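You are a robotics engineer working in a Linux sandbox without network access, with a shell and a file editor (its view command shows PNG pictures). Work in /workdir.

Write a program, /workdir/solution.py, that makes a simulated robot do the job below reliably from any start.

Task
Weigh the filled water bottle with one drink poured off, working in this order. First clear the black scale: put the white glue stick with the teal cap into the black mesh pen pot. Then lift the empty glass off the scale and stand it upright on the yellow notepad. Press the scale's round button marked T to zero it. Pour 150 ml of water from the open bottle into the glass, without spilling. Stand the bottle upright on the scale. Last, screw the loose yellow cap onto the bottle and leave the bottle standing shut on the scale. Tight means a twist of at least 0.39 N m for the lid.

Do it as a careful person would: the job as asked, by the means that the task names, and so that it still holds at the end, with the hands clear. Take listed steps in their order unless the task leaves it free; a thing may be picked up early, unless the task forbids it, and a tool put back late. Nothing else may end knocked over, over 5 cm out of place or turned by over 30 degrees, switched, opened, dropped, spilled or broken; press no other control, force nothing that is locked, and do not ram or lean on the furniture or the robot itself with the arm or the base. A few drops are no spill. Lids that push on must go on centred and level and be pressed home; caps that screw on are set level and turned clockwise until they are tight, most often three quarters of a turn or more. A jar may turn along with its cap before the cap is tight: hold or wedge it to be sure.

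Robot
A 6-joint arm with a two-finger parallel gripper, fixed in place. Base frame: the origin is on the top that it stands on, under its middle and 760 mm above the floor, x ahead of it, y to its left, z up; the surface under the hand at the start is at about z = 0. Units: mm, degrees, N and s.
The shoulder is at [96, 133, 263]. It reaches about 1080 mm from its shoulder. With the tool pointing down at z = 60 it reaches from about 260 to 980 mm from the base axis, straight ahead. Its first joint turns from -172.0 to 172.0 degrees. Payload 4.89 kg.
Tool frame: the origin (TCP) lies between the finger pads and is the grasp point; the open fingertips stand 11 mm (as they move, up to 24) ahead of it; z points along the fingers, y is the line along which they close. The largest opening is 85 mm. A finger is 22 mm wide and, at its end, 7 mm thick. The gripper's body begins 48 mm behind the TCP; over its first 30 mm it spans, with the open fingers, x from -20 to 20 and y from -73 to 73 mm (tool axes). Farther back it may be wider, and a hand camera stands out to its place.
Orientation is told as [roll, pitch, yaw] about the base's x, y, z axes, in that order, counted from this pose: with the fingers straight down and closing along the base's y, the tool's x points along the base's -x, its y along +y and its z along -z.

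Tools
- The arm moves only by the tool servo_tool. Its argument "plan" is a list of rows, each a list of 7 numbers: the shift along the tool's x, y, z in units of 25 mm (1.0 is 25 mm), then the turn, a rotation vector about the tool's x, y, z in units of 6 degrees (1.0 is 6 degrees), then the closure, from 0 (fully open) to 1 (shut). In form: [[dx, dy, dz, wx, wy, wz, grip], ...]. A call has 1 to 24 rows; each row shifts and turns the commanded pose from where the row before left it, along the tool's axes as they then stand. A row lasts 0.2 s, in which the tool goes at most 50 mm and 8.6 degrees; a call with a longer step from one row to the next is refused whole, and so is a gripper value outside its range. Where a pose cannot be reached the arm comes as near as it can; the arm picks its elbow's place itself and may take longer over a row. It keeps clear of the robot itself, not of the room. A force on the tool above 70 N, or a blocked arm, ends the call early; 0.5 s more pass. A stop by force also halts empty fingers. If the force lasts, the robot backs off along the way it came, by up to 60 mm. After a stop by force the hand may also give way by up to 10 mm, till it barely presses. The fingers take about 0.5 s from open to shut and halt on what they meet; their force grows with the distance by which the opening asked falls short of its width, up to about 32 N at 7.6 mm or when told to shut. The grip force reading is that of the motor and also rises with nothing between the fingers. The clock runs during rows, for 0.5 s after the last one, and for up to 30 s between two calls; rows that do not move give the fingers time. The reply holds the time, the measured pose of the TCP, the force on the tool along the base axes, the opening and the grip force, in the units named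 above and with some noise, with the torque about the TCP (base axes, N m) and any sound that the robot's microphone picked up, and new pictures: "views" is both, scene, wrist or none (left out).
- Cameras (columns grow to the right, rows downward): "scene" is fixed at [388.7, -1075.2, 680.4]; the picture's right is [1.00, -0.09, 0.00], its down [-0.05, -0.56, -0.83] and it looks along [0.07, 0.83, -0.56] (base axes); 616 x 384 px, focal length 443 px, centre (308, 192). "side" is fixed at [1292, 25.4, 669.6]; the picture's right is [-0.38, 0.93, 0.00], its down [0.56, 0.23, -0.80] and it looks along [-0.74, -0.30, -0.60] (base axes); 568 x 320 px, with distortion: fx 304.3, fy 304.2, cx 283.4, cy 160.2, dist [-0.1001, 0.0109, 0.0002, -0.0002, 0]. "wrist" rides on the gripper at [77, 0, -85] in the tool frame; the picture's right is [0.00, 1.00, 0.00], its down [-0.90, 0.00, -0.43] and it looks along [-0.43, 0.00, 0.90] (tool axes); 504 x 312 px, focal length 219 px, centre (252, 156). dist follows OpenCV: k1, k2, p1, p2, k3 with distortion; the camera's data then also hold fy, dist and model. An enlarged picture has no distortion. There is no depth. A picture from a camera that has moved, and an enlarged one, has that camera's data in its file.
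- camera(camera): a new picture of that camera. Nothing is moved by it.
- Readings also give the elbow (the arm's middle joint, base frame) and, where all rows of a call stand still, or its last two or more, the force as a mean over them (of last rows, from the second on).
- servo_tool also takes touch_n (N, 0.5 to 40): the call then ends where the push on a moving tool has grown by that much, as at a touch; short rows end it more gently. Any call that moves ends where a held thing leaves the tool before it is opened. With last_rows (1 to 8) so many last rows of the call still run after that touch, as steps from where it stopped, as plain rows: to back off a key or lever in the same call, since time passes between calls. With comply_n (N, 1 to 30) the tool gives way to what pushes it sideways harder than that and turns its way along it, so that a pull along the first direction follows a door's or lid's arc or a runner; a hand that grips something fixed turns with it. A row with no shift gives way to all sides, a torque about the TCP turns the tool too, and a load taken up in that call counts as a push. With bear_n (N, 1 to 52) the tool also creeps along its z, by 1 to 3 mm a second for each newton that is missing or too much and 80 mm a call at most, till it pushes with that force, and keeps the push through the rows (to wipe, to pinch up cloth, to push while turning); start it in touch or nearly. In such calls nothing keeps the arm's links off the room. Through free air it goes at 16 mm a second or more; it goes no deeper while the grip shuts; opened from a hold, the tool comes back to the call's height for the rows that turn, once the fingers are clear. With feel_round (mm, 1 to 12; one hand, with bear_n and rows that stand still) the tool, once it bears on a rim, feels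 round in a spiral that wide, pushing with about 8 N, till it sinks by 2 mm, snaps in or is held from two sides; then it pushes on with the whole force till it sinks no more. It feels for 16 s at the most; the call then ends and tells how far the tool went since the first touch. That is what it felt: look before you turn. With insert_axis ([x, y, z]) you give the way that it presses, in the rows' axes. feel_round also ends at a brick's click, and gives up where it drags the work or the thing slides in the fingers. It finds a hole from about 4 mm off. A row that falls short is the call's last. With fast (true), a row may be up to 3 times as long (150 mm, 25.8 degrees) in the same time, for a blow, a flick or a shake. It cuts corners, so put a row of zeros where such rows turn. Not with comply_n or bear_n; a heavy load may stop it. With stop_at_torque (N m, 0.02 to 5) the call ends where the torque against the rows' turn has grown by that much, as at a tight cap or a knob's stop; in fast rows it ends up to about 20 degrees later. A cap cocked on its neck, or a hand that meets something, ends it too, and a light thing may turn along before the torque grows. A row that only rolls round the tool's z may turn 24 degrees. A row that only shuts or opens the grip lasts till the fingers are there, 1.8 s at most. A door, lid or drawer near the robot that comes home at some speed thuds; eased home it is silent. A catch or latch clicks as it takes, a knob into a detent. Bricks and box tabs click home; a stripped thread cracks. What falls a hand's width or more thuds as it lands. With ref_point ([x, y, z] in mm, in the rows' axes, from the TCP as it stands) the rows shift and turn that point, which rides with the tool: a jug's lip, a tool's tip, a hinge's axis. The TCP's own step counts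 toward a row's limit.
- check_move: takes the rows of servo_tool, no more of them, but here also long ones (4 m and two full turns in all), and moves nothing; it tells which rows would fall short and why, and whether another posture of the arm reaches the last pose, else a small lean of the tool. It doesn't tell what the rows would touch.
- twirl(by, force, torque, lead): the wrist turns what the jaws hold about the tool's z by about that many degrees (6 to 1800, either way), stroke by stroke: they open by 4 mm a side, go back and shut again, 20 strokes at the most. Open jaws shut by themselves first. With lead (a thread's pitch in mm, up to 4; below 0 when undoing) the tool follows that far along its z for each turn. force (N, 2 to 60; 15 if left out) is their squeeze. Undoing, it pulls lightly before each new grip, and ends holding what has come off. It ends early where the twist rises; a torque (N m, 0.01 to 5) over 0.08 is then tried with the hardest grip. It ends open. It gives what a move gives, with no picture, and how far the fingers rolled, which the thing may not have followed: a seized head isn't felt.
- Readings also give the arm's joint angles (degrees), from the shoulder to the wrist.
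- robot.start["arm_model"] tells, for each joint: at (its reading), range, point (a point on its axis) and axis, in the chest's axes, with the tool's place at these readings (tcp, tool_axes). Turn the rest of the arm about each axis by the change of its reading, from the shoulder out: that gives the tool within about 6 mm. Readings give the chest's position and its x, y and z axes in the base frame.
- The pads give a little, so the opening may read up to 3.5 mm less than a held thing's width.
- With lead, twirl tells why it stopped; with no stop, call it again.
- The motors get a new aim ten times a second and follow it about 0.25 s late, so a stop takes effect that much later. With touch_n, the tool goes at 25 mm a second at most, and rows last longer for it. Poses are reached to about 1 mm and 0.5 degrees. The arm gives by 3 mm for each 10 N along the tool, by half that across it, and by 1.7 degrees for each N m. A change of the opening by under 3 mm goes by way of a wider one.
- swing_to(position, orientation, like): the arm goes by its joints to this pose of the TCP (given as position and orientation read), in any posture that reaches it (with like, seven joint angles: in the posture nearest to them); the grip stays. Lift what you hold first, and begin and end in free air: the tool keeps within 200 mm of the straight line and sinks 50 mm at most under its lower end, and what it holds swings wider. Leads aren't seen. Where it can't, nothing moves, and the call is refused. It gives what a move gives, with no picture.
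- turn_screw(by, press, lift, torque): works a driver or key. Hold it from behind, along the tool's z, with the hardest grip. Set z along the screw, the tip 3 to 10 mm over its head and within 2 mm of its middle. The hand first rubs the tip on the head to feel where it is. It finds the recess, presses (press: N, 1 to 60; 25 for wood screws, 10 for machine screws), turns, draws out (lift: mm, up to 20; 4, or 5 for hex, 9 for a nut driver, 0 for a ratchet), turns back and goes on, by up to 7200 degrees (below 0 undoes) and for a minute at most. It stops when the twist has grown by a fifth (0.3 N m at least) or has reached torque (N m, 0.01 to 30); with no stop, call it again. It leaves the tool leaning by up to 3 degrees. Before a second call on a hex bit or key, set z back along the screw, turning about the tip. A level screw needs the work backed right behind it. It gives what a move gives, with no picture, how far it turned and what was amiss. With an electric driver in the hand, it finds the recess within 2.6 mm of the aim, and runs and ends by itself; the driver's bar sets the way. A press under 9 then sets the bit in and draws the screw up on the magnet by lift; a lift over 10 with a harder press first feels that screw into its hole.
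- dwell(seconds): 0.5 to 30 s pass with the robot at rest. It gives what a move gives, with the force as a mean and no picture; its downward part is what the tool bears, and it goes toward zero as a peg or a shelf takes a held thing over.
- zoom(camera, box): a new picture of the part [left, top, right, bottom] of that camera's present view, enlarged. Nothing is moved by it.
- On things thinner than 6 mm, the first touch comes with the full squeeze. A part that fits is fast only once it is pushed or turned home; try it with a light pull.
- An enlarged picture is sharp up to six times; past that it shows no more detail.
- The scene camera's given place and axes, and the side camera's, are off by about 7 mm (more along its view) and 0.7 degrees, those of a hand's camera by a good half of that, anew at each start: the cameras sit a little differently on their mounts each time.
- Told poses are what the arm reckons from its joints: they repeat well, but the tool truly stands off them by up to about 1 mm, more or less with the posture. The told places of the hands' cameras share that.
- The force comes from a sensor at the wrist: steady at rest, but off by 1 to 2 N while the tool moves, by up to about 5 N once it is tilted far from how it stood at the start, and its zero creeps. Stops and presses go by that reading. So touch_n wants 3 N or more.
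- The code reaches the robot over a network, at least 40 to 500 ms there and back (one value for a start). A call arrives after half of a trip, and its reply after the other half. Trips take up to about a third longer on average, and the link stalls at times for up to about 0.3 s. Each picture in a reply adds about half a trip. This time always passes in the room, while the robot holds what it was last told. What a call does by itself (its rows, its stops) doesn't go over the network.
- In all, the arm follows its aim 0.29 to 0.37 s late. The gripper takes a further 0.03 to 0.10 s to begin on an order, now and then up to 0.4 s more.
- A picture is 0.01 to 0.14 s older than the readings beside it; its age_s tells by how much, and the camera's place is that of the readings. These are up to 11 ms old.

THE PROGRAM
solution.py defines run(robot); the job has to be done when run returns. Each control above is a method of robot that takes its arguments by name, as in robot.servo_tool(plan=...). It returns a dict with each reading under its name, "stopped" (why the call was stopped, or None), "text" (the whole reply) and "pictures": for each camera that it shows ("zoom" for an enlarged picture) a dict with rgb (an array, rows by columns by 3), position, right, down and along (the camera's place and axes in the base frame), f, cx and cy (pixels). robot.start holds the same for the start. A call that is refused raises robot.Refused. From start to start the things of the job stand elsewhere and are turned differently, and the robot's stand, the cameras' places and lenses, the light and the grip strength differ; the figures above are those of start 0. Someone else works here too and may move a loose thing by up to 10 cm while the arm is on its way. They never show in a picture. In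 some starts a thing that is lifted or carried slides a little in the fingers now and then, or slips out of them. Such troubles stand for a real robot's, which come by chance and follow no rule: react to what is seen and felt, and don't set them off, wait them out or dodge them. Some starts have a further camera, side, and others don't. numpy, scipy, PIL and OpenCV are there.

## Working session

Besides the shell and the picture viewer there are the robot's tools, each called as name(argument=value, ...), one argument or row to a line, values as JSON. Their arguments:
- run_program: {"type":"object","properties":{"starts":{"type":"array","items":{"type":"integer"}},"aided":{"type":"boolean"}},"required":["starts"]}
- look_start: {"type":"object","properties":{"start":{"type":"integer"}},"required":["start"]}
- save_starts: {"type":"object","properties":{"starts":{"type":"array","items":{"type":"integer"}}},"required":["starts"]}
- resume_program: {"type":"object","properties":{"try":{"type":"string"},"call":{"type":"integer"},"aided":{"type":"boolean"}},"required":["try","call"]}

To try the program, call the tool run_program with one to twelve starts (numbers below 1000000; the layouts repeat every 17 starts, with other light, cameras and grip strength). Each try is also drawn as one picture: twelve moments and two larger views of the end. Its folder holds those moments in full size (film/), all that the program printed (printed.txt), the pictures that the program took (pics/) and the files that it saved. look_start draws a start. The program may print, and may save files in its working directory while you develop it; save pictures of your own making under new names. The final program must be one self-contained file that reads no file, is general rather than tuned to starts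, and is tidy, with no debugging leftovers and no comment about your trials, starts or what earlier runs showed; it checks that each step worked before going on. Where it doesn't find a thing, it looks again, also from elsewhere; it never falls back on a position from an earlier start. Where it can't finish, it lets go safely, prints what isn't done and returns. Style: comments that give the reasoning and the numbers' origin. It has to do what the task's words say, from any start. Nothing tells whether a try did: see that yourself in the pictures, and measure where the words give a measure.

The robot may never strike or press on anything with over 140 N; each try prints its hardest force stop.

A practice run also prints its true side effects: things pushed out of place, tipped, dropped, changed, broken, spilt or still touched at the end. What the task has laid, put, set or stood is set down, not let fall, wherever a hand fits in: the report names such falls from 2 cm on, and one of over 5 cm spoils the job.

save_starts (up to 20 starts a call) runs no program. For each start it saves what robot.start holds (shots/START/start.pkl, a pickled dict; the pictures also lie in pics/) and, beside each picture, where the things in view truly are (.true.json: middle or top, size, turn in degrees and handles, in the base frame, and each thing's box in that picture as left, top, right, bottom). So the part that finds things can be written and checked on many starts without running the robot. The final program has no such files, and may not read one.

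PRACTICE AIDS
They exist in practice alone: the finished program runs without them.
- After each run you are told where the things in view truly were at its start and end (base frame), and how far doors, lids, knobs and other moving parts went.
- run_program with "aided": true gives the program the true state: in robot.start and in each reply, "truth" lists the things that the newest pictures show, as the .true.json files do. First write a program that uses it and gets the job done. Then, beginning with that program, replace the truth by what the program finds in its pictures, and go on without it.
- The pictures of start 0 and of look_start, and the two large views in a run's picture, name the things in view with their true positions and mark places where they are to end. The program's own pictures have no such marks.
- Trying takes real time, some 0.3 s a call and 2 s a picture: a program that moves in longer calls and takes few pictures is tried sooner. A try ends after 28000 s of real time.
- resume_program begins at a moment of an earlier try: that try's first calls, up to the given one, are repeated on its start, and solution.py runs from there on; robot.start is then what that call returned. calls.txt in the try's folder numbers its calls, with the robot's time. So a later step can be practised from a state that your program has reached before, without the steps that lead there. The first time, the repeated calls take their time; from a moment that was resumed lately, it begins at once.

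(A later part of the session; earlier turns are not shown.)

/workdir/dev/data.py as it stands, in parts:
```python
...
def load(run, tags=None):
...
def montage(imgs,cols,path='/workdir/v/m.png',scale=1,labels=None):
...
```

```bash
cd /workdir/dev/src; cat 27_paths.py 28_ways.py
```

```text
# --------------------------------------------------------------------------
# Planning
# --------------------------------------------------------------------------

AMPLE = 35.0  # a gap in mm beyond which more room is worth nothing
TIGHT = 3.0   # the least gap that is driven at all; the balls are already generous

# How a thing is held: the tool's lean and roll, the wrist's posture, the distance from the
# thing's top down to the grasp, and a price in mm of clearance for awkward holds.
Hold = namedtuple("Hold", "lean camera_on_top flipped depth price")
# One stop of the hand: it looks from the first pose of the path `inward`, works at its last
# pose and leaves by `outward`. `key` tells the same visit again once the target is seen better.
Visit = namedtuple("Visit", "inward outward key")
# A kind of stop at the thing `target`. ways(room, hold, axes) lists its visits for a tool
# orientation; `opening` is the widest that the fingers are there.
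Stage = namedtuple("Stage", "target ways opening")
# A thing to be carried: its holds, load(hold) giving balls round it, the width at which the
# fingers meet it, and its stages, of which the first takes it up.
Errand = namedtuple("Errand", "name holds load width stages")


def joint_path(start, end):
    frames = arm_frames(np.linspace(start, end, int(np.abs(end - start).max() / 2) + 2))
    return frames["tcp"], frames["axes"]


def level_path(start, end, long_way):
    """Path that turns the tool about the vertical only, the wrist circling the robot's column."""
    ends = np.array([p - HAND * axes[:, 2] - SHOULDER for p, axes in (start, end)])
    swing = wrap(bearing(ends[1]) - bearing(ends[0]))
    spin = wrap(bearing((end[1] @ start[1].T)[:, 0]) - swing)
    spin += swing - (math.copysign(360, spin) if long_way else 0)
    share = np.linspace(0, 1, int(max(np.linalg.norm(ends[1] - ends[0]) / 12, abs(spin) / 2)) + 2)
    radius = np.interp(share, [0, 1], np.hypot(ends[:, 0], ends[:, 1]))
    angle = np.radians(bearing(ends[0]) + swing * share)
    centre = np.stack([radius * np.cos(angle), radius * np.sin(angle),
                       np.interp(share, [0, 1], ends[:, 2])], axis=1)
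    axes = Rotation.from_rotvec(np.outer(share * spin, UP), degrees=True).as_matrix() @ start[1]
    return centre + SHOULDER + HAND * axes[:, :, 2], axes


def best_route(room, start, end, flipped, opening, load=(), ignore=()):
    """The best of a few up, across and down routes: (clearance, path).

    A load goes as low as it can and the tool keeps its lean, so that the load stays upright.
    An empty hand prefers to pass above the height of the bottle.
    """
    best, best_merit = (-math.inf, None), -math.inf
    for height in (0, 150, 200, 260, 320, 380, 440, 520) if len(load) else (290, 380, 460, 540, 0):
        a, b = [(at_height(p, max(p[2], height)), axes) for p, axes in (start, end)]
        if len(load):
            crossings = [level_path(a, b, long_way) for long_way in (False, True)]
        else:
            joints = [solve_joints(pose, flipped) for pose in (a, b)]
            if joints[0] is None or joints[1] is None:
                continue
            crossings = [joint_path(joints[0][0], joints[1][0])]
        for crossing in crossings:
            path = chain(straight(start, a), crossing, straight(b, end))
            gaps = np.minimum(room.clearance(path, flipped, opening, load, ignore), AMPLE)
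            # All routes share their ends, which may be the tightest places; so the mean counts too.
            merit = gaps.min() + gaps.mean()
            if merit > best_merit + 3:  # a later route has to be worth it
                best, best_merit = (gaps.min(), path), merit
        if best[0] >= AMPLE:
            break
    return best


def visit_clearance(room, errand, stage, hold, visit):
    """The stage's own target and the carried thing are no obstacles: the visit is made for them."""
    ignore = (errand.name, stage.target)
    load = () if stage.target == errand.name else errand.load(hold)
    gap = room.clearance(visit.inward, hold.flipped, stage.opening, load, ignore).min()
    if gap < TIGHT:
        return gap
    return min(gap, room.clearance(visit.outward, hold.flipped, stage.opening, (), ignore).min())


def ranked_visits(room, errand, stage, hold):
    """The best ways to make one stop, from all round: [(score, visit)], best first."""
    found = []
    for azimuth in range(-180, 180, 10):
        for visit in stage.ways(room, hold, azimuth):
            joints = solve_joints(pose_of(visit.inward, -1), hold.flipped)
            gap = -math.inf if joints is None else visit_clearance(room, errand, stage, hold, visit)
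            if gap > TIGHT:
                # Among clear ways prefer a square wrist, far from its lock and its ends.
                strain = 3 * abs(math.cos(math.radians(joints[0, 4]))) + abs(joints[0, 5]) / 90
                found.append((min(gap, AMPLE) - strain, visit))
    return sorted(found, key=lambda entry: -entry[0])[:6]


def plan_errand(room, errand, holds, stages, start=None):
    """Choose a hold and a visit for each stage so that the worst gap is as wide as it can be.

    `start` is the pose from which the thing is already being carried. Returns (hold, visits).
    """
    best_score, best = -math.inf, None
    for hold in sorted(holds, key=lambda h: h.price):
        if best_score >= AMPLE - 4 - hold.price:
            break
        options, legs = [], {}
        for stage in stages:
            options.append(ranked_visits(room, errand, stage, hold) if all(options) else [])
        combinations = sorted(itertools.product(*options), key=lambda c: (
            -min(score for score, _ in c), -sum(score for score, _ in c)))
        for combination in combinations[:40]:
            score = min(score for score, _ in combination) - hold.price
            visits = [visit for _, visit in combination]
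            for index, visit in enumerate(visits):
                leave = pose_of(visits[index - 1].outward, -1) if index else start
                if leave is not None and score > best_score:
                    leg = (index, visits[index - 1].key if index else None, visit.key)
                    if leg not in legs:
                        legs[leg] = best_route(room, leave, pose_of(visit.inward, 0), hold.flipped,
                                               errand.width, errand.load(hold), (errand.name,))[0]
                    score = min(score, legs[leg] - hold.price if legs[leg] > TIGHT else -math.inf)
            if score > best_score + 1:
                best_score, best = score, (hold, visits)
    NOTE('plan', errand.name, round(best_score, 1), best and tuple(best[0]), best and [v.key for v in best[1]])
    if best is None:
        raise Trouble(f"there is no clear way to the {stages[-1].target}")
    return best


def upright_load(hold, balls):
    """Balls round an upright thing, given as (depth below its top, radius), in tool axes."""
    down = hold_axes(hold, 0).T @ -UP
    return np.array([[*(down * (depth - hold.depth)), radius] for depth, radius in balls])


def hold_axes(hold, azimuth):
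    return tool_axes(azimuth, hold.lean, hold.camera_on_top)


def backed_off(pose, by):
    """The pose drawn back along the fingers, which keeps what was between them in view."""
    return shifted(pose, -by * pose[1][:, 2])
# ---- the glue stick ----

STICK_PAST = 11.5  # the stick is held this far ahead of the TCP, 12 mm behind the fingertips
# A far pot is reached only with a leaning hand. The more it leans, the nearer to its top the
# stick must be held, or the fingers would meet the pot's rim before the stick is down.
STICK_HOLDS = [Hold(lean, on_top, False, depth, lean / 6 + (2 if on_top == (lean < 40) else 0))
               for lean, depth in ((0, 10), (15, 10), (30, 10), (45, 4), (55, 2), (63, 2))
               for on_top in (False, True)]


def stick_load(hold):
    return upright_load(hold, [(depth, 15) for depth in (12, 36, 60, 84)]) + [0, 0, STICK_PAST, 0]


def stick_pose(foot, hold, azimuth):
    axes = hold_axes(hold, azimuth)
    return foot + (STICK_HEIGHT - hold.depth) * UP - STICK_PAST * axes[:, 2], axes


def take_stick(room, hold, azimuth):
    grasp = stick_pose(room.feet["stick"], hold, azimuth)
    look = backed_off(grasp, 80 / math.cos(math.radians(hold.lean)) ** 0.5)
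    yield Visit(straight(look, grasp), straight(grasp, shifted(grasp, 35 * UP)), azimuth)


def put_stick(room, hold, azimuth):
    # With a far pot, 8 mm off its middle towards the robot gains reach and still fits.
    nearer = 8 * heading(azimuth) if hold.lean > 40 else 0
    down = stick_pose(room.feet["pot"] + POT_FLOOR * UP - nearer, hold, azimuth)
    over = shifted(down, (POT_HEIGHT + 35) * UP)
    # From straight above, a leaning hand would have the pot outside its camera's view.
    look = shifted(over, -130 * math.tan(math.radians(min(hold.lean, 55))) * heading(azimuth))
    yield Visit(through(look, over, down), straight(down, shifted(down, 70 * UP)), azimuth)


STICK = Errand("stick", STICK_HOLDS, stick_load, 2 * STICK_RADIUS,
               [Stage("stick", take_stick, 52.0), Stage("pot", put_stick, 36.0)])

# ---- the glass ----

GLASS_HOLDS = [Hold(lean, False, False, 14.0, lean / 6) for lean in (0, 15, 28, 40)]


def glass_load(hold):
    return upright_load(hold, [(20, 44), (60, 44)])


def take_glass(room, hold, azimuth):
    grasp = (room.feet["glass"] + (GLASS_HEIGHT - hold.depth) * UP, hold_axes(hold, azimuth))
    yield Visit(straight(backed_off(grasp, 85), grasp),
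                straight(grasp, shifted(grasp, 30 * UP)), azimuth)


def put_glass(room, hold, azimuth):
    down = (room.feet["pad"] + (PAD_HEIGHT + GLASS_HEIGHT - hold.depth) * UP,
            hold_axes(hold, azimuth))
    over = shifted(down, 45 * UP)
    look = shifted(over, 30 * UP - 100 * math.tan(math.radians(hold.lean)) * heading(azimuth))
    yield Visit(through(look, over, down), straight(down, backed_off(down, 85)), azimuth)


GLASS = Errand("glass", GLASS_HOLDS, glass_load, 2 * GLASS_RADIUS,
               [Stage("glass", take_glass, 85.0), Stage("pad", put_glass, 85.0)])

# ---- the scale's button ----


def press_button(room, hold, azimuth):
    touch = (room.on_scale(BUTTON, BUTTON_HEIGHT + fingertip(0)), hold_axes(hold, azimuth))
    over = shifted(touch, 90 * UP)
    yield Visit(straight(over, touch), straight(touch, over), azimuth)


TARE = Errand("scale", [Hold(0, False, False, 0, 0)], lambda hold: (), 0.0,
              [Stage("scale", press_button, 0.0)])

# ---- the bottle ----

# Held from the side on its label, a little above its centre of mass. A hand that dips by 10 to
# 20 degrees keeps the wrist over the things on the desk; with more, the palm would touch.
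BOTTLE_HOLDS = [Hold(lean, True, flipped, 110.0, price + (0 if flipped else 2))
                for lean, price in ((70, 0), (80, 3)) for flipped in (True, False)]
POUR_TILT = 85.3


def bottle_load(hold):
    return upright_load(hold, [(13, 18), (41, 25), (73, 34), (113, 34), (153, 34), (188, 36)])


def beside_bottle(foot, hold, azimuth):
    """Paths to the grasp of a standing bottle: the empty hand's, and down with the bottle."""
    grasp = (foot + (BOTTLE_HEIGHT - hold.depth) * UP, hold_axes(hold, azimuth))
    before = shifted(backed_off(grasp, 85), 20 * UP)
    return (through(shifted(before, 110 * UP), before, grasp),
            straight(shifted(grasp, 45 * UP), grasp))


def take_bottle(room, hold, azimuth):
    empty, loaded = beside_bottle(room.feet["bottle"], hold, azimuth)
    yield Visit(empty, backwards(loaded), azimuth)


def put_bottle(room, hold, azimuth):
    empty, loaded = beside_bottle(room.on_scale(PAN, SCALE_HEIGHT), hold, azimuth)
    yield Visit(loaded, backwards(empty), azimuth)


def pour_path(glass, toward, axes, lip, tilts):
    """Poses that tip the bottle towards `toward`, its lip as low over the glass as is safe.

    `lip` is the way from the TCP to the middle of the mouth while the bottle is upright. The
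    lip ends 12 mm short of the glass's middle, since the stream leaps forward. The bottle's
    outline stays 14 mm from the rim and 45 mm over the desk, and it starts beside the glass.
    """
    ahead, tilts = heading(toward), np.asarray(tilts, float)
    sin, cos = np.sin(np.radians(tilts))[:, None], np.cos(np.radians(tilts))[:, None]
    short = 12 + 70 * np.clip(1 - tilts[:, None] / 65, 0, 1) ** 1.5
    height = np.linspace(0, BOTTLE_HEIGHT, 72)
    along, out = height - BOTTLE_HEIGHT, np.interp(height, *BOTTLE_OUTLINE.T) - LIP_RADIUS
    outside = np.maximum(short - along * sin - out * cos - GLASS_RADIUS, 0)
    floor = np.where(outside < 14, glass[2] + GLASS_HEIGHT
                     + np.sqrt(np.maximum(14 ** 2 - outside ** 2, 0)), 45.0)
    edge = at_height(glass, 0) - short * ahead + np.outer((floor - along * cos + out * sin).max(1), UP)
    tipped = Rotation.from_rotvec(np.outer(tilts, np.cross(UP, ahead)), degrees=True).as_matrix()
    return edge - tipped @ (lip + LIP_RADIUS * ahead), tipped @ axes


def tilt_range(start, end):
    return np.linspace(start, end, int(abs(end - start) / 2.5) + 2)


def pour_out(room, hold, azimuth):
    # Tipping to either side puts one finger under the bottle, so it cannot pivot in the grip.
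    for side in (-90, 90):
        path = pour_path(room.feet["glass"], azimuth + side, hold_axes(hold, azimuth),
                         hold.depth * UP, tilt_range(0, POUR_TILT + 4))
        beside = pose_of(path, 0)
        look = shifted(beside, -60 * heading(azimuth))  # a finger hides the glass from `beside`
        yield Visit(chain(straight(look, beside), path), straight(beside, look), (azimuth, side))


BOTTLE = Errand("bottle", BOTTLE_HOLDS, bottle_load, 60.0, [
    Stage("bottle", take_bottle, 85.0), Stage("glass", pour_out, 60.0),
    Stage("scale", put_bottle, 85.0)])

# ---- the cap ----

CAP_GRIP = 25.5  # the TCP's height over the cap's foot: the fingertips end 3 mm above that foot
CAP_SEAT = BOTTLE_HEIGHT - 6.3  # where the cap's foot rests on the thread before it is turned
CAP_ROOM = 320.0  # degrees of wrist 3 kept free; the thread takes about three quarters of a turn


def cap_load(hold):
    return np.array([[0, 0, CAP_GRIP - CAP_HEIGHT / 2, CAP_RADIUS + 1]])


def take_cap(room, hold, azimuth):
    grasp = (room.feet["cap"] + CAP_GRIP * UP, hold_axes(hold, azimuth))
    yield Visit(straight(shifted(grasp, 110 * UP), grasp),
                straight(grasp, shifted(grasp, 40 * UP)), azimuth)


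def put_cap(room, hold, azimuth):
    seat = (room.feet["bottle"] + (CAP_SEAT + CAP_GRIP) * UP, hold_axes(hold, azimuth))
    joints = solve_joints(seat, False)
    if joints is not None and joints[0, 5] + CAP_ROOM < JOINT_HIGH[5]:
        over = shifted(seat, 60 * UP)
        yield Visit(straight(over, seat), straight(seat, over), azimuth)


CAP = Errand("cap", [Hold(0, False, False, 0, 0)], cap_load, 2 * CAP_RADIUS,
             [Stage("cap", take_cap, 52.0), Stage("bottle", put_cap, 52.0)])
```

```bash
cd /workdir/dev/src; cat 30_arm.py 50_job.py; cat ../devlog.py ../eye_truth.py ../data.py
```

```text
# --------------------------------------------------------------------------
# Moving the arm
# --------------------------------------------------------------------------

class Dropped(Trouble):
    """The thing in the fingers has left them."""


class Arm:
    """The robot's controls in terms of poses and paths in the base frame."""

    def __init__(self, robot):
        self.robot = robot
        self.reading = robot.start
        self.grip = max(0.0, 1 - self.width / 85.0)  # the closure last asked for
        self.holding = False

    @property
    def pose(self):
        spin = Rotation.from_euler("xyz", self.reading["orientation"], degrees=True)
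        return np.array(self.reading["position"], float), spin.as_matrix() @ FINGERS_DOWN

    @property
    def joints(self):
        return np.delete(self.reading["joint angles"], 2)  # the third entry is a dummy

    @property
    def flipped(self):
        return self.joints[4] < 0

    @property
    def width(self):
        return self.reading["width"]

    def call(self, control, **arguments):
        self.reading = getattr(self.robot, control)(**arguments)
        LOG(control, {k: v for k, v in arguments.items() if k != 'plan'}, len(arguments.get('plan', [])), self.reading)
        stopped = self.reading["stopped"]
        if self.holding and (self.width < 8 or "held thing left" in (stopped or "")):
            self.holding = False
            raise Dropped("what was held has left the fingers")
        return stopped

    def rows(self, poses):
        """servo_tool rows that lead from the present pose through the given ones."""
        plan, (position, axes) = [], self.pose
        for next_position, next_axes in zip(*poses):
            spin = Rotation.from_matrix(axes.T @ next_axes).as_rotvec(degrees=True)
            plan.append([*(axes.T @ (next_position - position) / 25), *(spin / 6), self.grip])
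            position, axes = next_position, next_axes
        return np.array(plan).tolist()

    def follow(self, path, speed=200.0, spin=36.0, **options):
        """Run along a path at up to `speed` mm/s and `spin` degrees/s; returns why it stopped.

        Each call eases in and out, so that carried things do not swing or slosh.
        """
        positions, axes = path
        turns = Rotation.from_matrix(axes[:-1].transpose(0, 2, 1) @ axes[1:]).as_rotvec()
        cost = np.maximum(np.linalg.norm(np.diff(positions, axis=0), axis=1) / speed,
                          np.degrees(np.linalg.norm(turns, axis=1)) / spin) / 0.2 + 1e-6
        rows_needed = np.concatenate([[0], np.cumsum(cost)])
        calls = math.ceil(rows_needed[-1] / 20)
        length = rows_needed[-1] / calls
        count = math.ceil(length) + 3
        pace = np.minimum(np.minimum(np.arange(count), np.arange(count)[::-1]) + 1, 4)
        for part in range(calls):
            marks = (part + np.cumsum(pace) / pace.sum()) * length
            where = np.interp(marks, rows_needed, np.arange(len(positions)))
            index = np.minimum(where.astype(int), len(turns) - 1)
            share = (where - index)[:, None]
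            stopped = self.call("servo_tool", plan=self.rows((
                positions[index] + share * (positions[index + 1] - positions[index]),
                axes[index] @ Rotation.from_rotvec(share * turns[index]).as_matrix())), **options)
            if stopped:
                return stopped
        return None

    def move(self, pose, **options):
        return self.follow(straight(self.pose, pose), **options)

    def set_opening(self, opening):
        self.grip = float(np.clip(1 - opening / 85.5, 0, 1))
        self.call("servo_tool", plan=[[0, 0, 0, 0, 0, 0, self.grip]])
        return self.width

    def force(self, seconds=0.5):
        self.call("dwell", seconds=seconds)
        return np.array(self.reading["mean force"])

    def swing(self, pose, joints):
        angles = Rotation.from_matrix(pose[1] @ FINGERS_DOWN).as_euler("xyz", degrees=True)
        return self.call("swing_to", position=pose[0].tolist(), orientation=angles.tolist(),
                         like=np.insert(joints, 2, 0.0).tolist())


# --------------------------------------------------------------------------
# The job
# --------------------------------------------------------------------------

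# Joint sets between which the wrist is flipped: high over the desk, with the hand level.
TURN_OVER = {False: np.array([-60.0, -5, 100, 0, 25, 0]), True: np.array([-60.0, -5, 100, 0, -25, 0])}


class Job:
    def __init__(self, robot):
        self.arm, self.room = Arm(robot), Room()
        self.eye = Eye(self.arm, self.room)
        self.errand = self.hold = None  # what is being carried, and how
        self.poured = False
        self.visits = []                # the planned stops that are still to come

    # ---- getting about ----

    def drive(self, path, **options):
        stopped = self.arm.follow(path, **options)
        if stopped:
            raise Trouble(f"the arm was stopped: {stopped}")

    def travel(self, pose, flipped=False):
        """Go to a pose by a clear route, with or without a load."""
        arm = self.arm
        if flipped != arm.flipped:
            here, there = (arm_frames(TURN_OVER[f]) for f in (arm.flipped, flipped))
            self.travel((here["tcp"][0], here["axes"][0]), arm.flipped)
            arm.swing((there["tcp"][0], there["axes"][0]), TURN_OVER[flipped])
        load = self.errand.load(self.hold) if arm.holding else ()
        gap, path = best_route(self.room, arm.pose, pose, flipped, arm.width, load,
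                               (self.errand.name,) if arm.holding else ())
        NOTE('route', round(gap, 1), 'top', None if path is None else round(path[0][:, 2].max()))
        if gap < 0:
            raise Trouble("there is no clear route for the arm")
        self.drive(path, speed=150 if arm.holding else 220, spin=25 if arm.holding else 38)

    def arrive(self, stage):
        """Go to where the stage begins and look; returns its visit, aimed at what was seen."""
        errand, room = self.errand, self.room
        stages = errand.stages[errand.stages.index(stage):]
        for _ in range(5):
            if not self.visits:
                self.hold, self.visits = plan_errand(
                    room, errand, [self.hold] if self.arm.holding else errand.holds, stages,
                    self.arm.pose if self.arm.holding else None)
            key = self.visits[0].key
            if not self.arm.holding:
                self.arm.set_opening(stage.opening)
            self.travel(pose_of(self.visits[0].inward, 0), self.hold.flipped)
            if self.eye.check(stage.target) < 12:
                del self.visits[0]
                return next(visit for visit in stage.ways(room, self.hold, np.ravel(key)[0])
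                            if visit.key == key)
            self.visits = []
        raise Trouble(f"the {stage.target} is not where it was seen")

    def close_in(self, path, margin, **options):
        """Follow a visit's path from where the hand is, up to `margin` mm before its end."""
        far = np.linalg.norm(path[0] - path[0][-1], axis=1)
        last = int(np.argmax(far <= margin + 1e-6))
        end = path[0][-1] + (path[0][last - 1] - path[0][-1]) * margin / far[last - 1]
        self.drive(chain(straight(self.arm.pose, pose_of(path, 0)),
                         (path[0][:last], path[1][:last]), ([end], [path[1][-1]])), **options)

    def feel_down(self, pose, beyond=8.0, touch=3.5):
        """Go down to `pose` until something is touched; returns how far above it that was."""
        arm = self.arm
        for end, speed in ((shifted(pose, 8 * UP), 20), (shifted(pose, -beyond * UP), 8)):
            if arm.move(end, speed=speed, touch_n=touch):
                return arm.pose[0][2] - pose[0][2]
        return -math.inf

    # ---- taking and setting down ----

    def take(self, errand):
        arm = self.arm
        self.errand, self.visits = errand, []
        visit = self.arrive(errand.stages[0])
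        grasp = pose_of(visit.inward, -1)
        self.close_in(visit.inward, 35, speed=100)
        self.eye.dev_look('near_' + errand.name, errand.name)
        if arm.move(grasp, speed=25, touch_n=5):
            arm.move(pose_of(visit.inward, 0), speed=80)
            raise Trouble(f"the fingers met something on their way to the {errand.name}")
        arm.set_opening(0)
        if abs(arm.width - errand.width) > 4:
            arm.set_opening(errand.stages[0].opening)
            self.drive(backwards(visit.inward), speed=80)
            raise Trouble(f"the fingers did not meet the {errand.name}")
        arm.holding, self.grasp = True, arm.pose
        self.eye.dev_look('grip_' + errand.name, errand.name)
        self.drive(visit.outward, speed=50)
        arm.force()
        self.eye.dev_look('held_' + errand.name, errand.name)

    def set_down(self, stage):
        arm = self.arm
        visit = self.arrive(stage)
        down = pose_of(visit.inward, -1)
        self.close_in(visit.inward, 30, speed=80)
        self.eye.dev_look('over_' + stage.target, stage.target)
        height = self.feel_down(down)
        NOTE('touch', round(height, 1))
        arm.force()
        self.eye.dev_look('down_' + stage.target, stage.target)
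        arm.set_opening(stage.opening)
        arm.holding = False
        self.drive(chain(straight(arm.pose, pose_of(visit.outward, 1)), (visit.outward[0][1:], visit.outward[1][1:])), speed=60)
        self.eye.dev_look('left_' + self.errand.name, self.errand.name)
        self.eye.check(self.errand.name)

    # ---- the steps ----

    def stow_stick(self):
        if apart(self.room.feet["stick"], self.room.feet["pot"]) > POT_RADIUS:
            self.take(STICK)
            self.set_down(STICK.stages[1])
        del self.room.feet["stick"]

    def move_glass(self):
        if apart(self.room.feet["glass"], self.room.feet["pad"]) > 15:
            self.take(GLASS)
            self.set_down(GLASS.stages[1])

    def tare(self):
        self.errand, self.visits = TARE, []
        visit = self.arrive(TARE.stages[0])
        self.close_in(visit.inward, 15, speed=100)
        height = self.feel_down(pose_of(visit.inward, -1), beyond=5, touch=5)
        NOTE('touch', round(height, 1))
        self.arm.move(pose_of(visit.outward, -1), speed=80)
        self.eye.dev_look('tared', 'scale')

    def pour(self):
        arm = self.arm
        if self.poured and apart(self.room.feet["bottle"], self.room.on_scale(PAN, 0)) < 30:
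            return
        self.take(BOTTLE)
        if self.poured:
            self.visits = []
            return self.set_down(BOTTLE.stages[2])
        visit = self.arrive(BOTTLE.stages[1])
        azimuth, side = visit.key
        upright, toward = hold_axes(self.hold, azimuth), azimuth + side

        def tip(start, end, spin):
            path = pour_path(self.room.feet["glass"], toward, upright, self.hold.depth * UP,
                             tilt_range(start, end))
            self.drive(chain(straight(arm.pose, pose_of(path, 0)), path) if start == 0 else path,
                       speed=80, spin=spin)

        def tilt():
            axis = arm.pose[1] @ upright.T @ UP
            return math.degrees(math.atan2(axis @ heading(toward), axis[2]))

        tip(0, 70, 20)
        tip(70, POUR_TILT - 1, 3)
        for _ in range(4):
            arm.force(1)
            missing = POUR_TILT - tilt()
            if missing < 0.1:
                break
            tip(tilt(), tilt() + 0.7 * missing, 2)
        arm.force(8)
        self.poured = True
        NOTE('tilt', round(tilt(), 2))
        self.eye.dev_look('poured', 'glass')
        tip(tilt(), 0, 20)
        self.drive(visit.outward, speed=80)
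        self.eye.dev_look('after_pour', 'glass')
        self.set_down(BOTTLE.stages[2])

    def screw_cap(self):
        arm = self.arm
        self.take(CAP)
        visit = self.arrive(CAP.stages[1])
        seat = pose_of(visit.inward, -1)
        self.close_in(visit.inward, 20, speed=60)
        self.eye.dev_look('over_neck', 'bottle')
        NOTE('touch', round(self.feel_down(seat), 1))
        for _ in range(3):
            arm.call("servo_tool", plan=[[0, 0, 0, 0, 0, 1, 1]] * 16, bear_n=10, stop_at_torque=0.3)
        arm.set_opening(52)
        arm.holding = False
        top = (at_height(arm.pose[0], 258.5), arm.pose[1])
        arm.move(shifted(top, 10 * UP), speed=50)
        arm.set_opening(21)
        arm.call("servo_tool", plan=[[0, 0, 0, 0, 0, -3, arm.grip]] * 8)
        NOTE('touch', round(self.feel_down((top[0], arm.pose[1])), 1))
        self.eye.dev_look('on_cap', 'cap')
        still = [0, 0, 0, 0, 0, 0, arm.grip]
        arm.call("servo_tool", plan=[still] * 14, bear_n=52)
        arm.call("servo_tool", plan=[[0, 0, 0.04, 0, 0, 0, arm.grip]] * 4)
        arm.force()
        arm.call("servo_tool", plan=[[0, 0, 0, 0, 0, 0.4, arm.grip]] * 16, stop_at_torque=0.46)
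        arm.move(shifted(arm.pose, 80 * UP), speed=50)
        self.eye.dev_look('shut', 'cap')


def run(robot):
    job = Job(robot)
    try:
        job.eye.survey(job)
        for step in (job.stow_stick, job.move_glass, job.tare, job.pour, job.screw_cap):
            NOTE('STEP', step.__name__)
            for attempt in range(4):
                try:
                    step()
                    break
                except Trouble as trouble:
                    NOTE('TROUBLE', trouble)
                    print('trouble in', step.__name__, str(trouble)[:70])
                    if attempt == 3 or (job.arm.holding and not isinstance(trouble, Dropped)): raise
                    job.arm.holding = False
                    job.arm.force(1)
                    job.eye.dev_look('dropped_' + job.errand.name, job.errand.name, True)
                    job.arm.set_opening(job.errand.stages[0].opening)
                    job.arm.move(backed_off(job.arm.pose, 90), speed=60)
                    job.eye.check(job.errand.name)
        job.eye.dev_end()
    except Trouble as trouble:
        print("Not done:", trouble)
        job.eye.dev_end()
    finally:
        dev_save()
import pickle as _pickle
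_logf = open('log.txt', 'w')
TRUTH = {}
SHOTS = []
_count = [0]
_NAMES = dict(stick='glue stick', pot='empty pen pot', glass='tumbler', pad='small notepad', bottle='water bottle', cap='lid', scale='kitchen scale')
def _truth(r):
    for t in r.get('truth') or []:
        old = TRUTH.get(t['name'])
        if old and 'centre' in t and t['name'] in _NAMES.values() and (np.abs(np.array(old['centre']) - t['centre']).max() > 2.5 or abs(old.get('tilt', 0) - t.get('tilt', 0)) > 2):
            print('#   moved', t['name'], old['centre'], '->', t['centre'], 'tilt', t.get('tilt'), 'yaw', t.get('yaw'), file=_logf, flush=True)
        TRUTH[t['name']] = t
def LOG(control, args, n, r):
    extra = [l[:150] for l in r['text'].split('\n') if l.split(':')[0] not in ('time_s','position','orientation','ft_force','moment','width','grip_force','joint angles','elbow','chest position','chest axes','mean force',"joints allow a turn about the tool's z of", 'hardest press of base, trunk or arm so far', 'stops so far')]
    _count[0] += 1
    j = lambda v: ','.join('%g' % x for x in v) if v is not None else ''
    print(_count[0], r.get('time_s'), {'servo_tool': 'sv', 'dwell': 'dw'}.get(control, control), ' '.join('%s=%s' % kv for kv in args.items() if kv[0] not in ('seconds', 'position', 'orientation', 'like', 'ref_point', 'insert_axis')), n or '', 'p', j(r.get('position')), 'o', j(r.get('orientation')), 'F', j(r.get('mean force', r.get('ft_force'))), 'M', j(r.get('moment')), 'w', r.get('width'), r.get('grip_force'), *(['|'] + extra if extra else []), file=_logf, flush=True)
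    _truth(r)
def NOTE(*a):
    print('#', *[np.round(x, 1).tolist() if isinstance(x, np.ndarray) else x for x in a], file=_logf, flush=True)
def SHOT(arm, r, cam, tag):
    _count[0] += 1
    _truth(r)
    pic = dict(r['pictures'].get('zoom') or r['pictures'][cam]); pic['rgb'] = None
    SHOTS.append(dict(call=_count[0], pic=pic, pose=arm.pose, width=arm.width, tag=tag, cam=cam, zoom='zoom' in r['pictures'], truth=dict(TRUTH), seen=[t['name'] for t in r.get('truth') or []]))
    print(_count[0], 'picture', cam, tag, file=_logf, flush=True)
def dev_project(pic, P):
    d = np.asarray(P, float) - pic['position']; z = d @ pic['along']
    return np.array([pic['cx'] + pic['f'] * (d @ pic['right']) / z, pic['cy'] + pic['f'] * (d @ pic['down']) / z])
def dev_save(): _pickle.dump(SHOTS, open('shots.pkl', 'wb'))
def TP(name): return np.array(TRUTH[name].get('centre', TRUTH[name].get('top')), float)
class Eye:
    def __init__(self, arm, room):
        self.arm, self.room = arm, room
        _truth(arm.robot.start)
    def shot(self, tag, cam='wrist', box=None):
        r = self.arm.robot.camera(camera=cam) if box is None else self.arm.robot.zoom(camera=cam, box=[float(b) for b in box])
        SHOT(self.arm, r, cam, tag)
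        return r['pictures'].get('zoom') or r['pictures'][cam]
    def zoom_at(self, tag, cam, ref, P, half):
        c = dev_project(ref, P); h = half * ref['f'] / np.linalg.norm(np.asarray(P) - ref['position'])
        H, W = ref['rgb'].shape[:2]
        h = min(h, H / 2); w = h * W / H
        c = np.clip(c, [w, h], [W - w, H - h])
        return self.shot(tag, cam, [max(0, c[0] - w), max(0, c[1] - h), min(W, c[0] + w), min(H, c[1] + h)])
    def true_foot(self, name):
        t = TRUTH[_NAMES[name]]
        return at_height(t['centre'], t['foot_top_z'][0])
    def survey(self, job):
        arm, room = self.arm, self.room
        off = TP('kitchen scale pan') - [650, -347, 18]
        lamp = np.array([942, -25, 346]) + off
        pts = [lamp + np.array([r * math.cos(a), r * math.sin(a), h]) for a in np.arange(0, 6.3, .2) for r, h in ((80, -40), (80, 0), (60, 40), (40, 100))]
        for (x, y, r, top) in [(465, -120, 25, 70), (460, -190, 25, 70), (1162, -73, 45, 290)]:
            pts += [off + [x + r * math.cos(a), y + r * math.sin(a), z] for a in np.arange(0, 6.3, .5) for z in np.linspace(20, top, 8)]
        room.clutter = cKDTree(pts)
        def station(cam, azimuth, lean, tag, tiles):
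            axes = tool_axes(azimuth, lean)
            job.travel((np.array(cam, float) - axes @ [77, 0, -85], axes))
            self.shot(tag)
            for box in tiles: self.shot(tag + 'z', box=box)
        room.turns['scale'] = 0.0
        for x in (300, 410, 520, 630, 740): station((x, -420, 505), 90, 0, 'rowB', [(0, 0, 315, 195), (189, 0, 504, 195)])
        for s in (0, -60, -120): station(np.array([700, -420, 520]) + s * heading(-35), 55, 50, 'outB', [(94, 0, 409, 195)])
        for s in (-60, 0, 60): station(np.array([545, -220, 520]) + s * heading(110), 20, 50, 'out', [(94, 0, 409, 195)])
        for x in (720, 610, 500): station((x, -170, 505), -90, 0, 'rowA', [(0, 0, 315, 195), (189, 0, 504, 195)])
        self.shot('scene', 'scene')
        for name in _NAMES:
            if _NAMES[name] in TRUTH: room.feet[name] = self.true_foot(name)
            else: NOTE('no truth', name); room.feet[name] = off + dict(cap=[280, -340, 0], scale=[650, -365, 0])[name]
        room.turns['scale'] = 0.0
    def dev_look(self, tag, name, zoom=False):
        pic = self.shot(tag)
        if zoom:
            h = dict(stick=(90, 45), pot=(60, 75), glass=(70, 70), pad=(8, 100), bottle=(200, 40), cap=(8, 40), scale=(18, 140))[name]
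            self.zoom_at(tag + 'z', 'wrist', pic, self.room.feet[name] + h[0] * UP, h[1])
        t = TRUTH.get(_NAMES[name])
        if t and 'centre' in t: NOTE('   ', name, 'in tool', self.arm.pose[1].T @ (TP(_NAMES[name]) - self.arm.pose[0]), 'tilt', t.get('tilt'), 'yaw', t.get('yaw'), '' if _NAMES[name] in SHOTS[-1]['seen'] else 'STALE')
    def check(self, name):
        self.dev_look('look_' + name, name, zoom=True)
        if _NAMES[name] not in SHOTS[-1]['seen'] + SHOTS[-2]['seen']: self.shot('scene', 'scene')
        if _NAMES[name] not in TRUTH: return 0
        old = self.room.feet[name]; self.room.feet[name] = self.true_foot(name)
        for other in self.room.feet:
            if other != name and _NAMES[other] in SHOTS[-1]['seen'] + SHOTS[-2]['seen'] and not (self.arm.holding and np.linalg.norm(TP(_NAMES[other]) - self.arm.pose[0]) < 60):
                self.room.feet[other] = self.true_foot(other)
        return apart(old, self.room.feet[name])
    def dev_end(self):
        self.arm.force(3)
        ref = self.shot('scene', 'scene')
        self.zoom_at('display', 'scene', ref, self.room.on_scale(DISPLAY, 18), 45)
        NOTE('END', {k: (TRUTH[v].get('centre'), TRUTH[v].get('yaw'), TRUTH[v].get('tilt')) for k, v in _NAMES.items() if v in TRUTH})


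import pickle,glob,os,re,cv2,numpy as np
NAMES = dict(stick='glue stick', pot='empty pen pot', glass='tumbler', pad='small notepad', bottle='water bottle', cap='lid', scale='kitchen scale')
def load(run, tags=None):
    d=run if '/' in run else '/workdir/runs/'+run
    S=pickle.load(open(d+'/shots.pkl','rb'))
    F=sorted(glob.glob(d+'/pics/*.png'),key=lambda f:int(os.path.basename(f).split('_')[0]))
    F=[f for f in F if not os.path.basename(f).startswith('000_')]
    assert len(F)==len(S),(len(F),len(S))
    out=[]
    for s,f in zip(S,F):
        s['file']=f
        if tags is None or re.fullmatch(tags,s['tag']):
            s['pic']['rgb']=cv2.imread(f)[:,:,::-1].copy(); out.append(s)
    return out
def montage(imgs,cols,path='/workdir/v/m.png',scale=1,labels=None):
    imgs=[np.dstack([i]*3) if i.ndim==2 else i for i in imgs]
    imgs=[cv2.resize(np.clip(i,0,255).astype(np.uint8),None,fx=scale,fy=scale,interpolation=cv2.INTER_AREA if scale<1 else cv2.INTER_CUBIC) if scale!=1 else np.clip(i,0,255).astype(np.uint8) for i in imgs]
    h=max(i.shape[0] for i in imgs); w=max(i.shape[1] for i in imgs)
    M=np.zeros((h*((len(imgs)+cols-1)//cols),w*cols,3),np.uint8)
    for k,i in enumerate(imgs):
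        y,x=k//cols*h,k%cols*w; M[y:y+i.shape[0],x:x+i.shape[1]]=i
        if labels: cv2.putText(M,str(labels[k]),(x+2,y+12),cv2.FONT_HERSHEY_SIMPLEX,.42,(255,0,255),1,cv2.LINE_AA)
    cv2.imwrite(path,M[:,:,::-1])
```

```bash
cd /workdir/dev; cat > s1.py <<'E'
from data import *
S=load('013_start0','rowB|rowA|out|outB')
montage([s['pic']['rgb'] for s in S],4,scale=0.8,labels=[s['tag'] for s in S])
print([ (s['tag']) for s in load('013_start0')])
E
python3 s1.py; cat /workdir/shots/0/pics/*wrist*.true.json 2>/dev/null | head -c 3000; ls /workdir/shots/0 /workdir/shots/0/*
```

```text
['rowB', 'rowBz', 'rowBz', 'rowB', 'rowBz', 'rowBz', 'rowB', 'rowBz', 'rowBz', 'rowB', 'rowBz', 'rowBz', 'rowB', 'rowBz', 'rowBz', 'outB', 'outBz', 'outB', 'outBz', 'outB', 'outBz', 'out', 'outz', 'out', 'outz', 'out', 'outz', 'rowA', 'rowAz', 'rowAz', 'rowA', 'rowAz', 'rowAz', 'rowA', 'rowAz', 'rowAz', 'scene', 'look_stick', 'look_stickz', 'near_stick', 'grip_stick', 'held_stick', 'look_pot', 'look_potz', 'over_pot', 'down_pot', 'left_stick', 'look_stick', 'look_stickz', 'look_glass', 'look_glassz', 'near_glass', 'grip_glass', 'held_glass', 'dropped_glass', 'dropped_glassz', 'look_glass', 'look_glassz', 'look_glass', 'look_glassz', 'near_glass', 'grip_glass', 'held_glass', 'look_pad', 'look_padz', 'over_pad', 'down_pad', 'left_glass', 'look_glass', 'look_glassz', 'look_scale', 'look_scalez', 'tared', 'look_bottle', 'look_bottlez', 'near_bottle', 'grip_bottle', 'held_bottle', 'look_glass', 'look_glassz', 'poured', 'after_pour', 'look_scale', 'look_scalez', 'over_scale', 'down_scale', 'left_bottle', 'look_bottle', 'look_bottlez', 'look_cap', 'look_capz', 'near_cap', 'grip_cap', 'held_cap', 'look_bottle', 'look_bottlez', 'over_neck', 'on_cap', 'shut', 'scene', 'display']
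{"time_s": 0.0, "things": [{"name": "glue stick", "centre": [608.0, -277.0, 67.0], "size": [25.0, 24.0, 97.0], "yaw": 17.0, "tilt": 0, "foot_top_z": [18.0, 115.0], "box": [93, 146, 129, 176]}, {"name": "empty pen pot", "centre": [916.0, -439.0, 49.0], "size": [80.0, 80.0, 98.0], "yaw": -174.0, "tilt": 0, "foot_top_z": [0.0, 98.0], "box": [62, 229, 109, 271]}, {"name": "tumbler", "centre": [679.0, -415.0, 64.0], "size": [80.0, 78.0, 92.0], "yaw": -112.0, "tilt": 0, "foot_top_z": [18.0, 110.0], "box": [27, 164, 91, 212]}, {"name": "small notepad", "centre": [880.0, -228.0, 4.0], "size": [105.0, 148.0, 8.0], "yaw": 179.0, "tilt": 0, "foot_top_z": [0.0, 8.0], "box": [162, 217, 192, 245]}, {"name": "kitchen scale tare button", "centre": [705.0, -451.0, 19.0], "handles": [[705.0, -451.0, 21.0]], "moves": "slides", "axis": [0.0, 0.0, -1.0], "now": -0.0, "shut_open": [0.0, 2.0]}, {"name": "water bottle", "centre": [192.0, -394.0, 107.0], "size": [64.0, 64.0, 213.0], "yaw": 92.0, "tilt": 0, "foot_top_z": [0.0, 213.0]}, {"name": "kitchen scale pan", "top": [650.0, -347.0, 18.0], "size": [146.0, 140.0], "yaw": 0.0}, {"name": "purple flower stamp", "centre": [421.0, -8.0, 26.0], "size": [26.0, 25.0, 40.0], "yaw": 75.0, "tilt": 0, "foot_top_z": [6.0, 46.0], "box": [226, 61, 239, 75]}, {"name": "blue moon stamp", "centre": [369.0, 8.0, 26.0], "size": [26.0, 25.0, 40.0], "yaw": 50.0, "tilt": 0, "foot_top_z": [6.0, 46.0], "box": [233, 32, 246, 47]}, {"name": "orange sun stamp", "centre": [317.0, -8.0, 26.0], "size": [26.0, 25.0, 40.0], "yaw": 25.0, "tilt": 0, "foot_top_z": [6.0, 46.0], "box": [223, 0, 238, 16]}, {"name": "thank you stamp", "centre": [465.0, -120.0, 35.0], "size": [52.0, 26.0, 69.0], "yaw": -27.0, "tilt": 0, "foot_top_z": [0.0, 69.0], "box": [168, 76, 191, 103]}, {"name":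 "stamp tray", "centre": [370.0, 0.0, 9.0], "size": [270.0, 100.0, 18.0], "yaw": 0.0, "tilt": 0, "foot_top_z": [0.0, 18.0], "box": [207, 0, 262, 109]}, {"name": "yellow star stamp", "centre": [265.0, 8.0, 26.0], "size": [26.0, 25.0, 40.0], "yaw": 0.0, "tilt": 0, "foot_top_z": [6.0, 46.0]}]}/workdir/shots/0/start.pkl

/workdir/shots/0:
pics
start.pkl

/workdir/shots/0/pics:
000_scene.json
000_scene.png
000_scene.true.json
000_side.json
000_side.png
000_side.true.json
000_wrist.json
000_wrist.png
000_wrist.true.json
```

View /workdir/v/m.png

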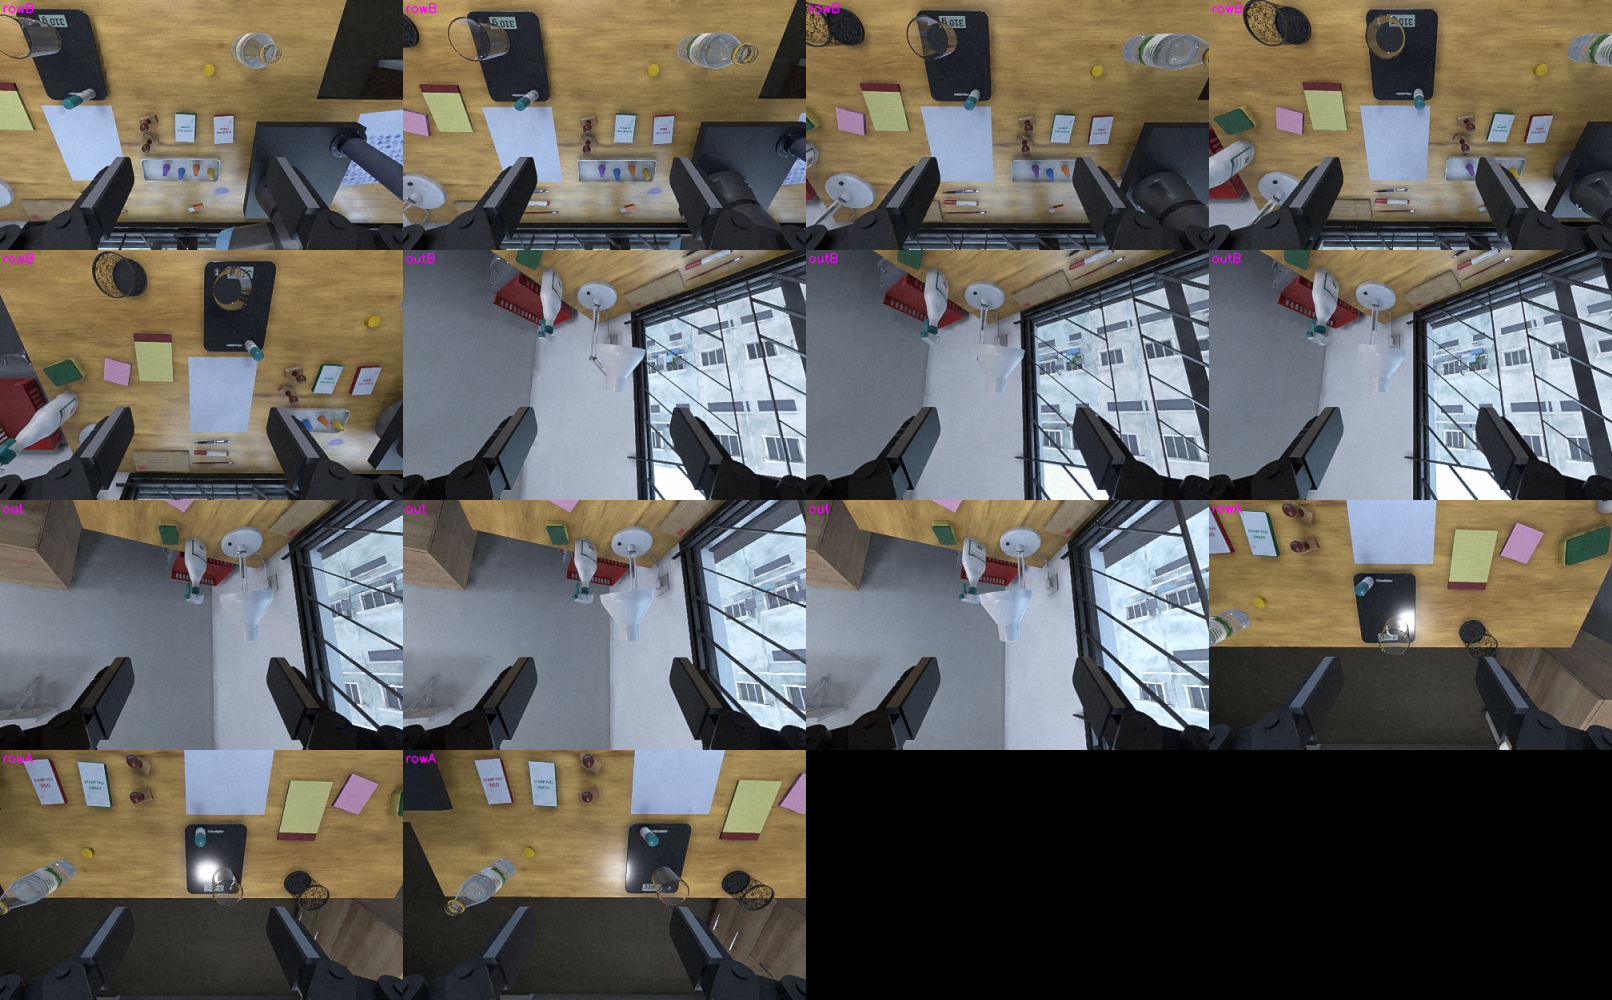

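```bash
cd /workdir/dev; cat > s1.py <<'E'
from data import *
import sys
S=load(sys.argv[1],sys.argv[2])
montage([s['pic']['rgb'] for s in S],int(sys.argv[3]),scale=float(sys.argv[4]),labels=[s['tag'] for s in S])
E
python3 s1.py 013_start3 'look_[a-z]*[^z]|near.*|held.*|over.*|left.*|poured|on_cap|shut' 5 0.7
```

```text
(no output)
```

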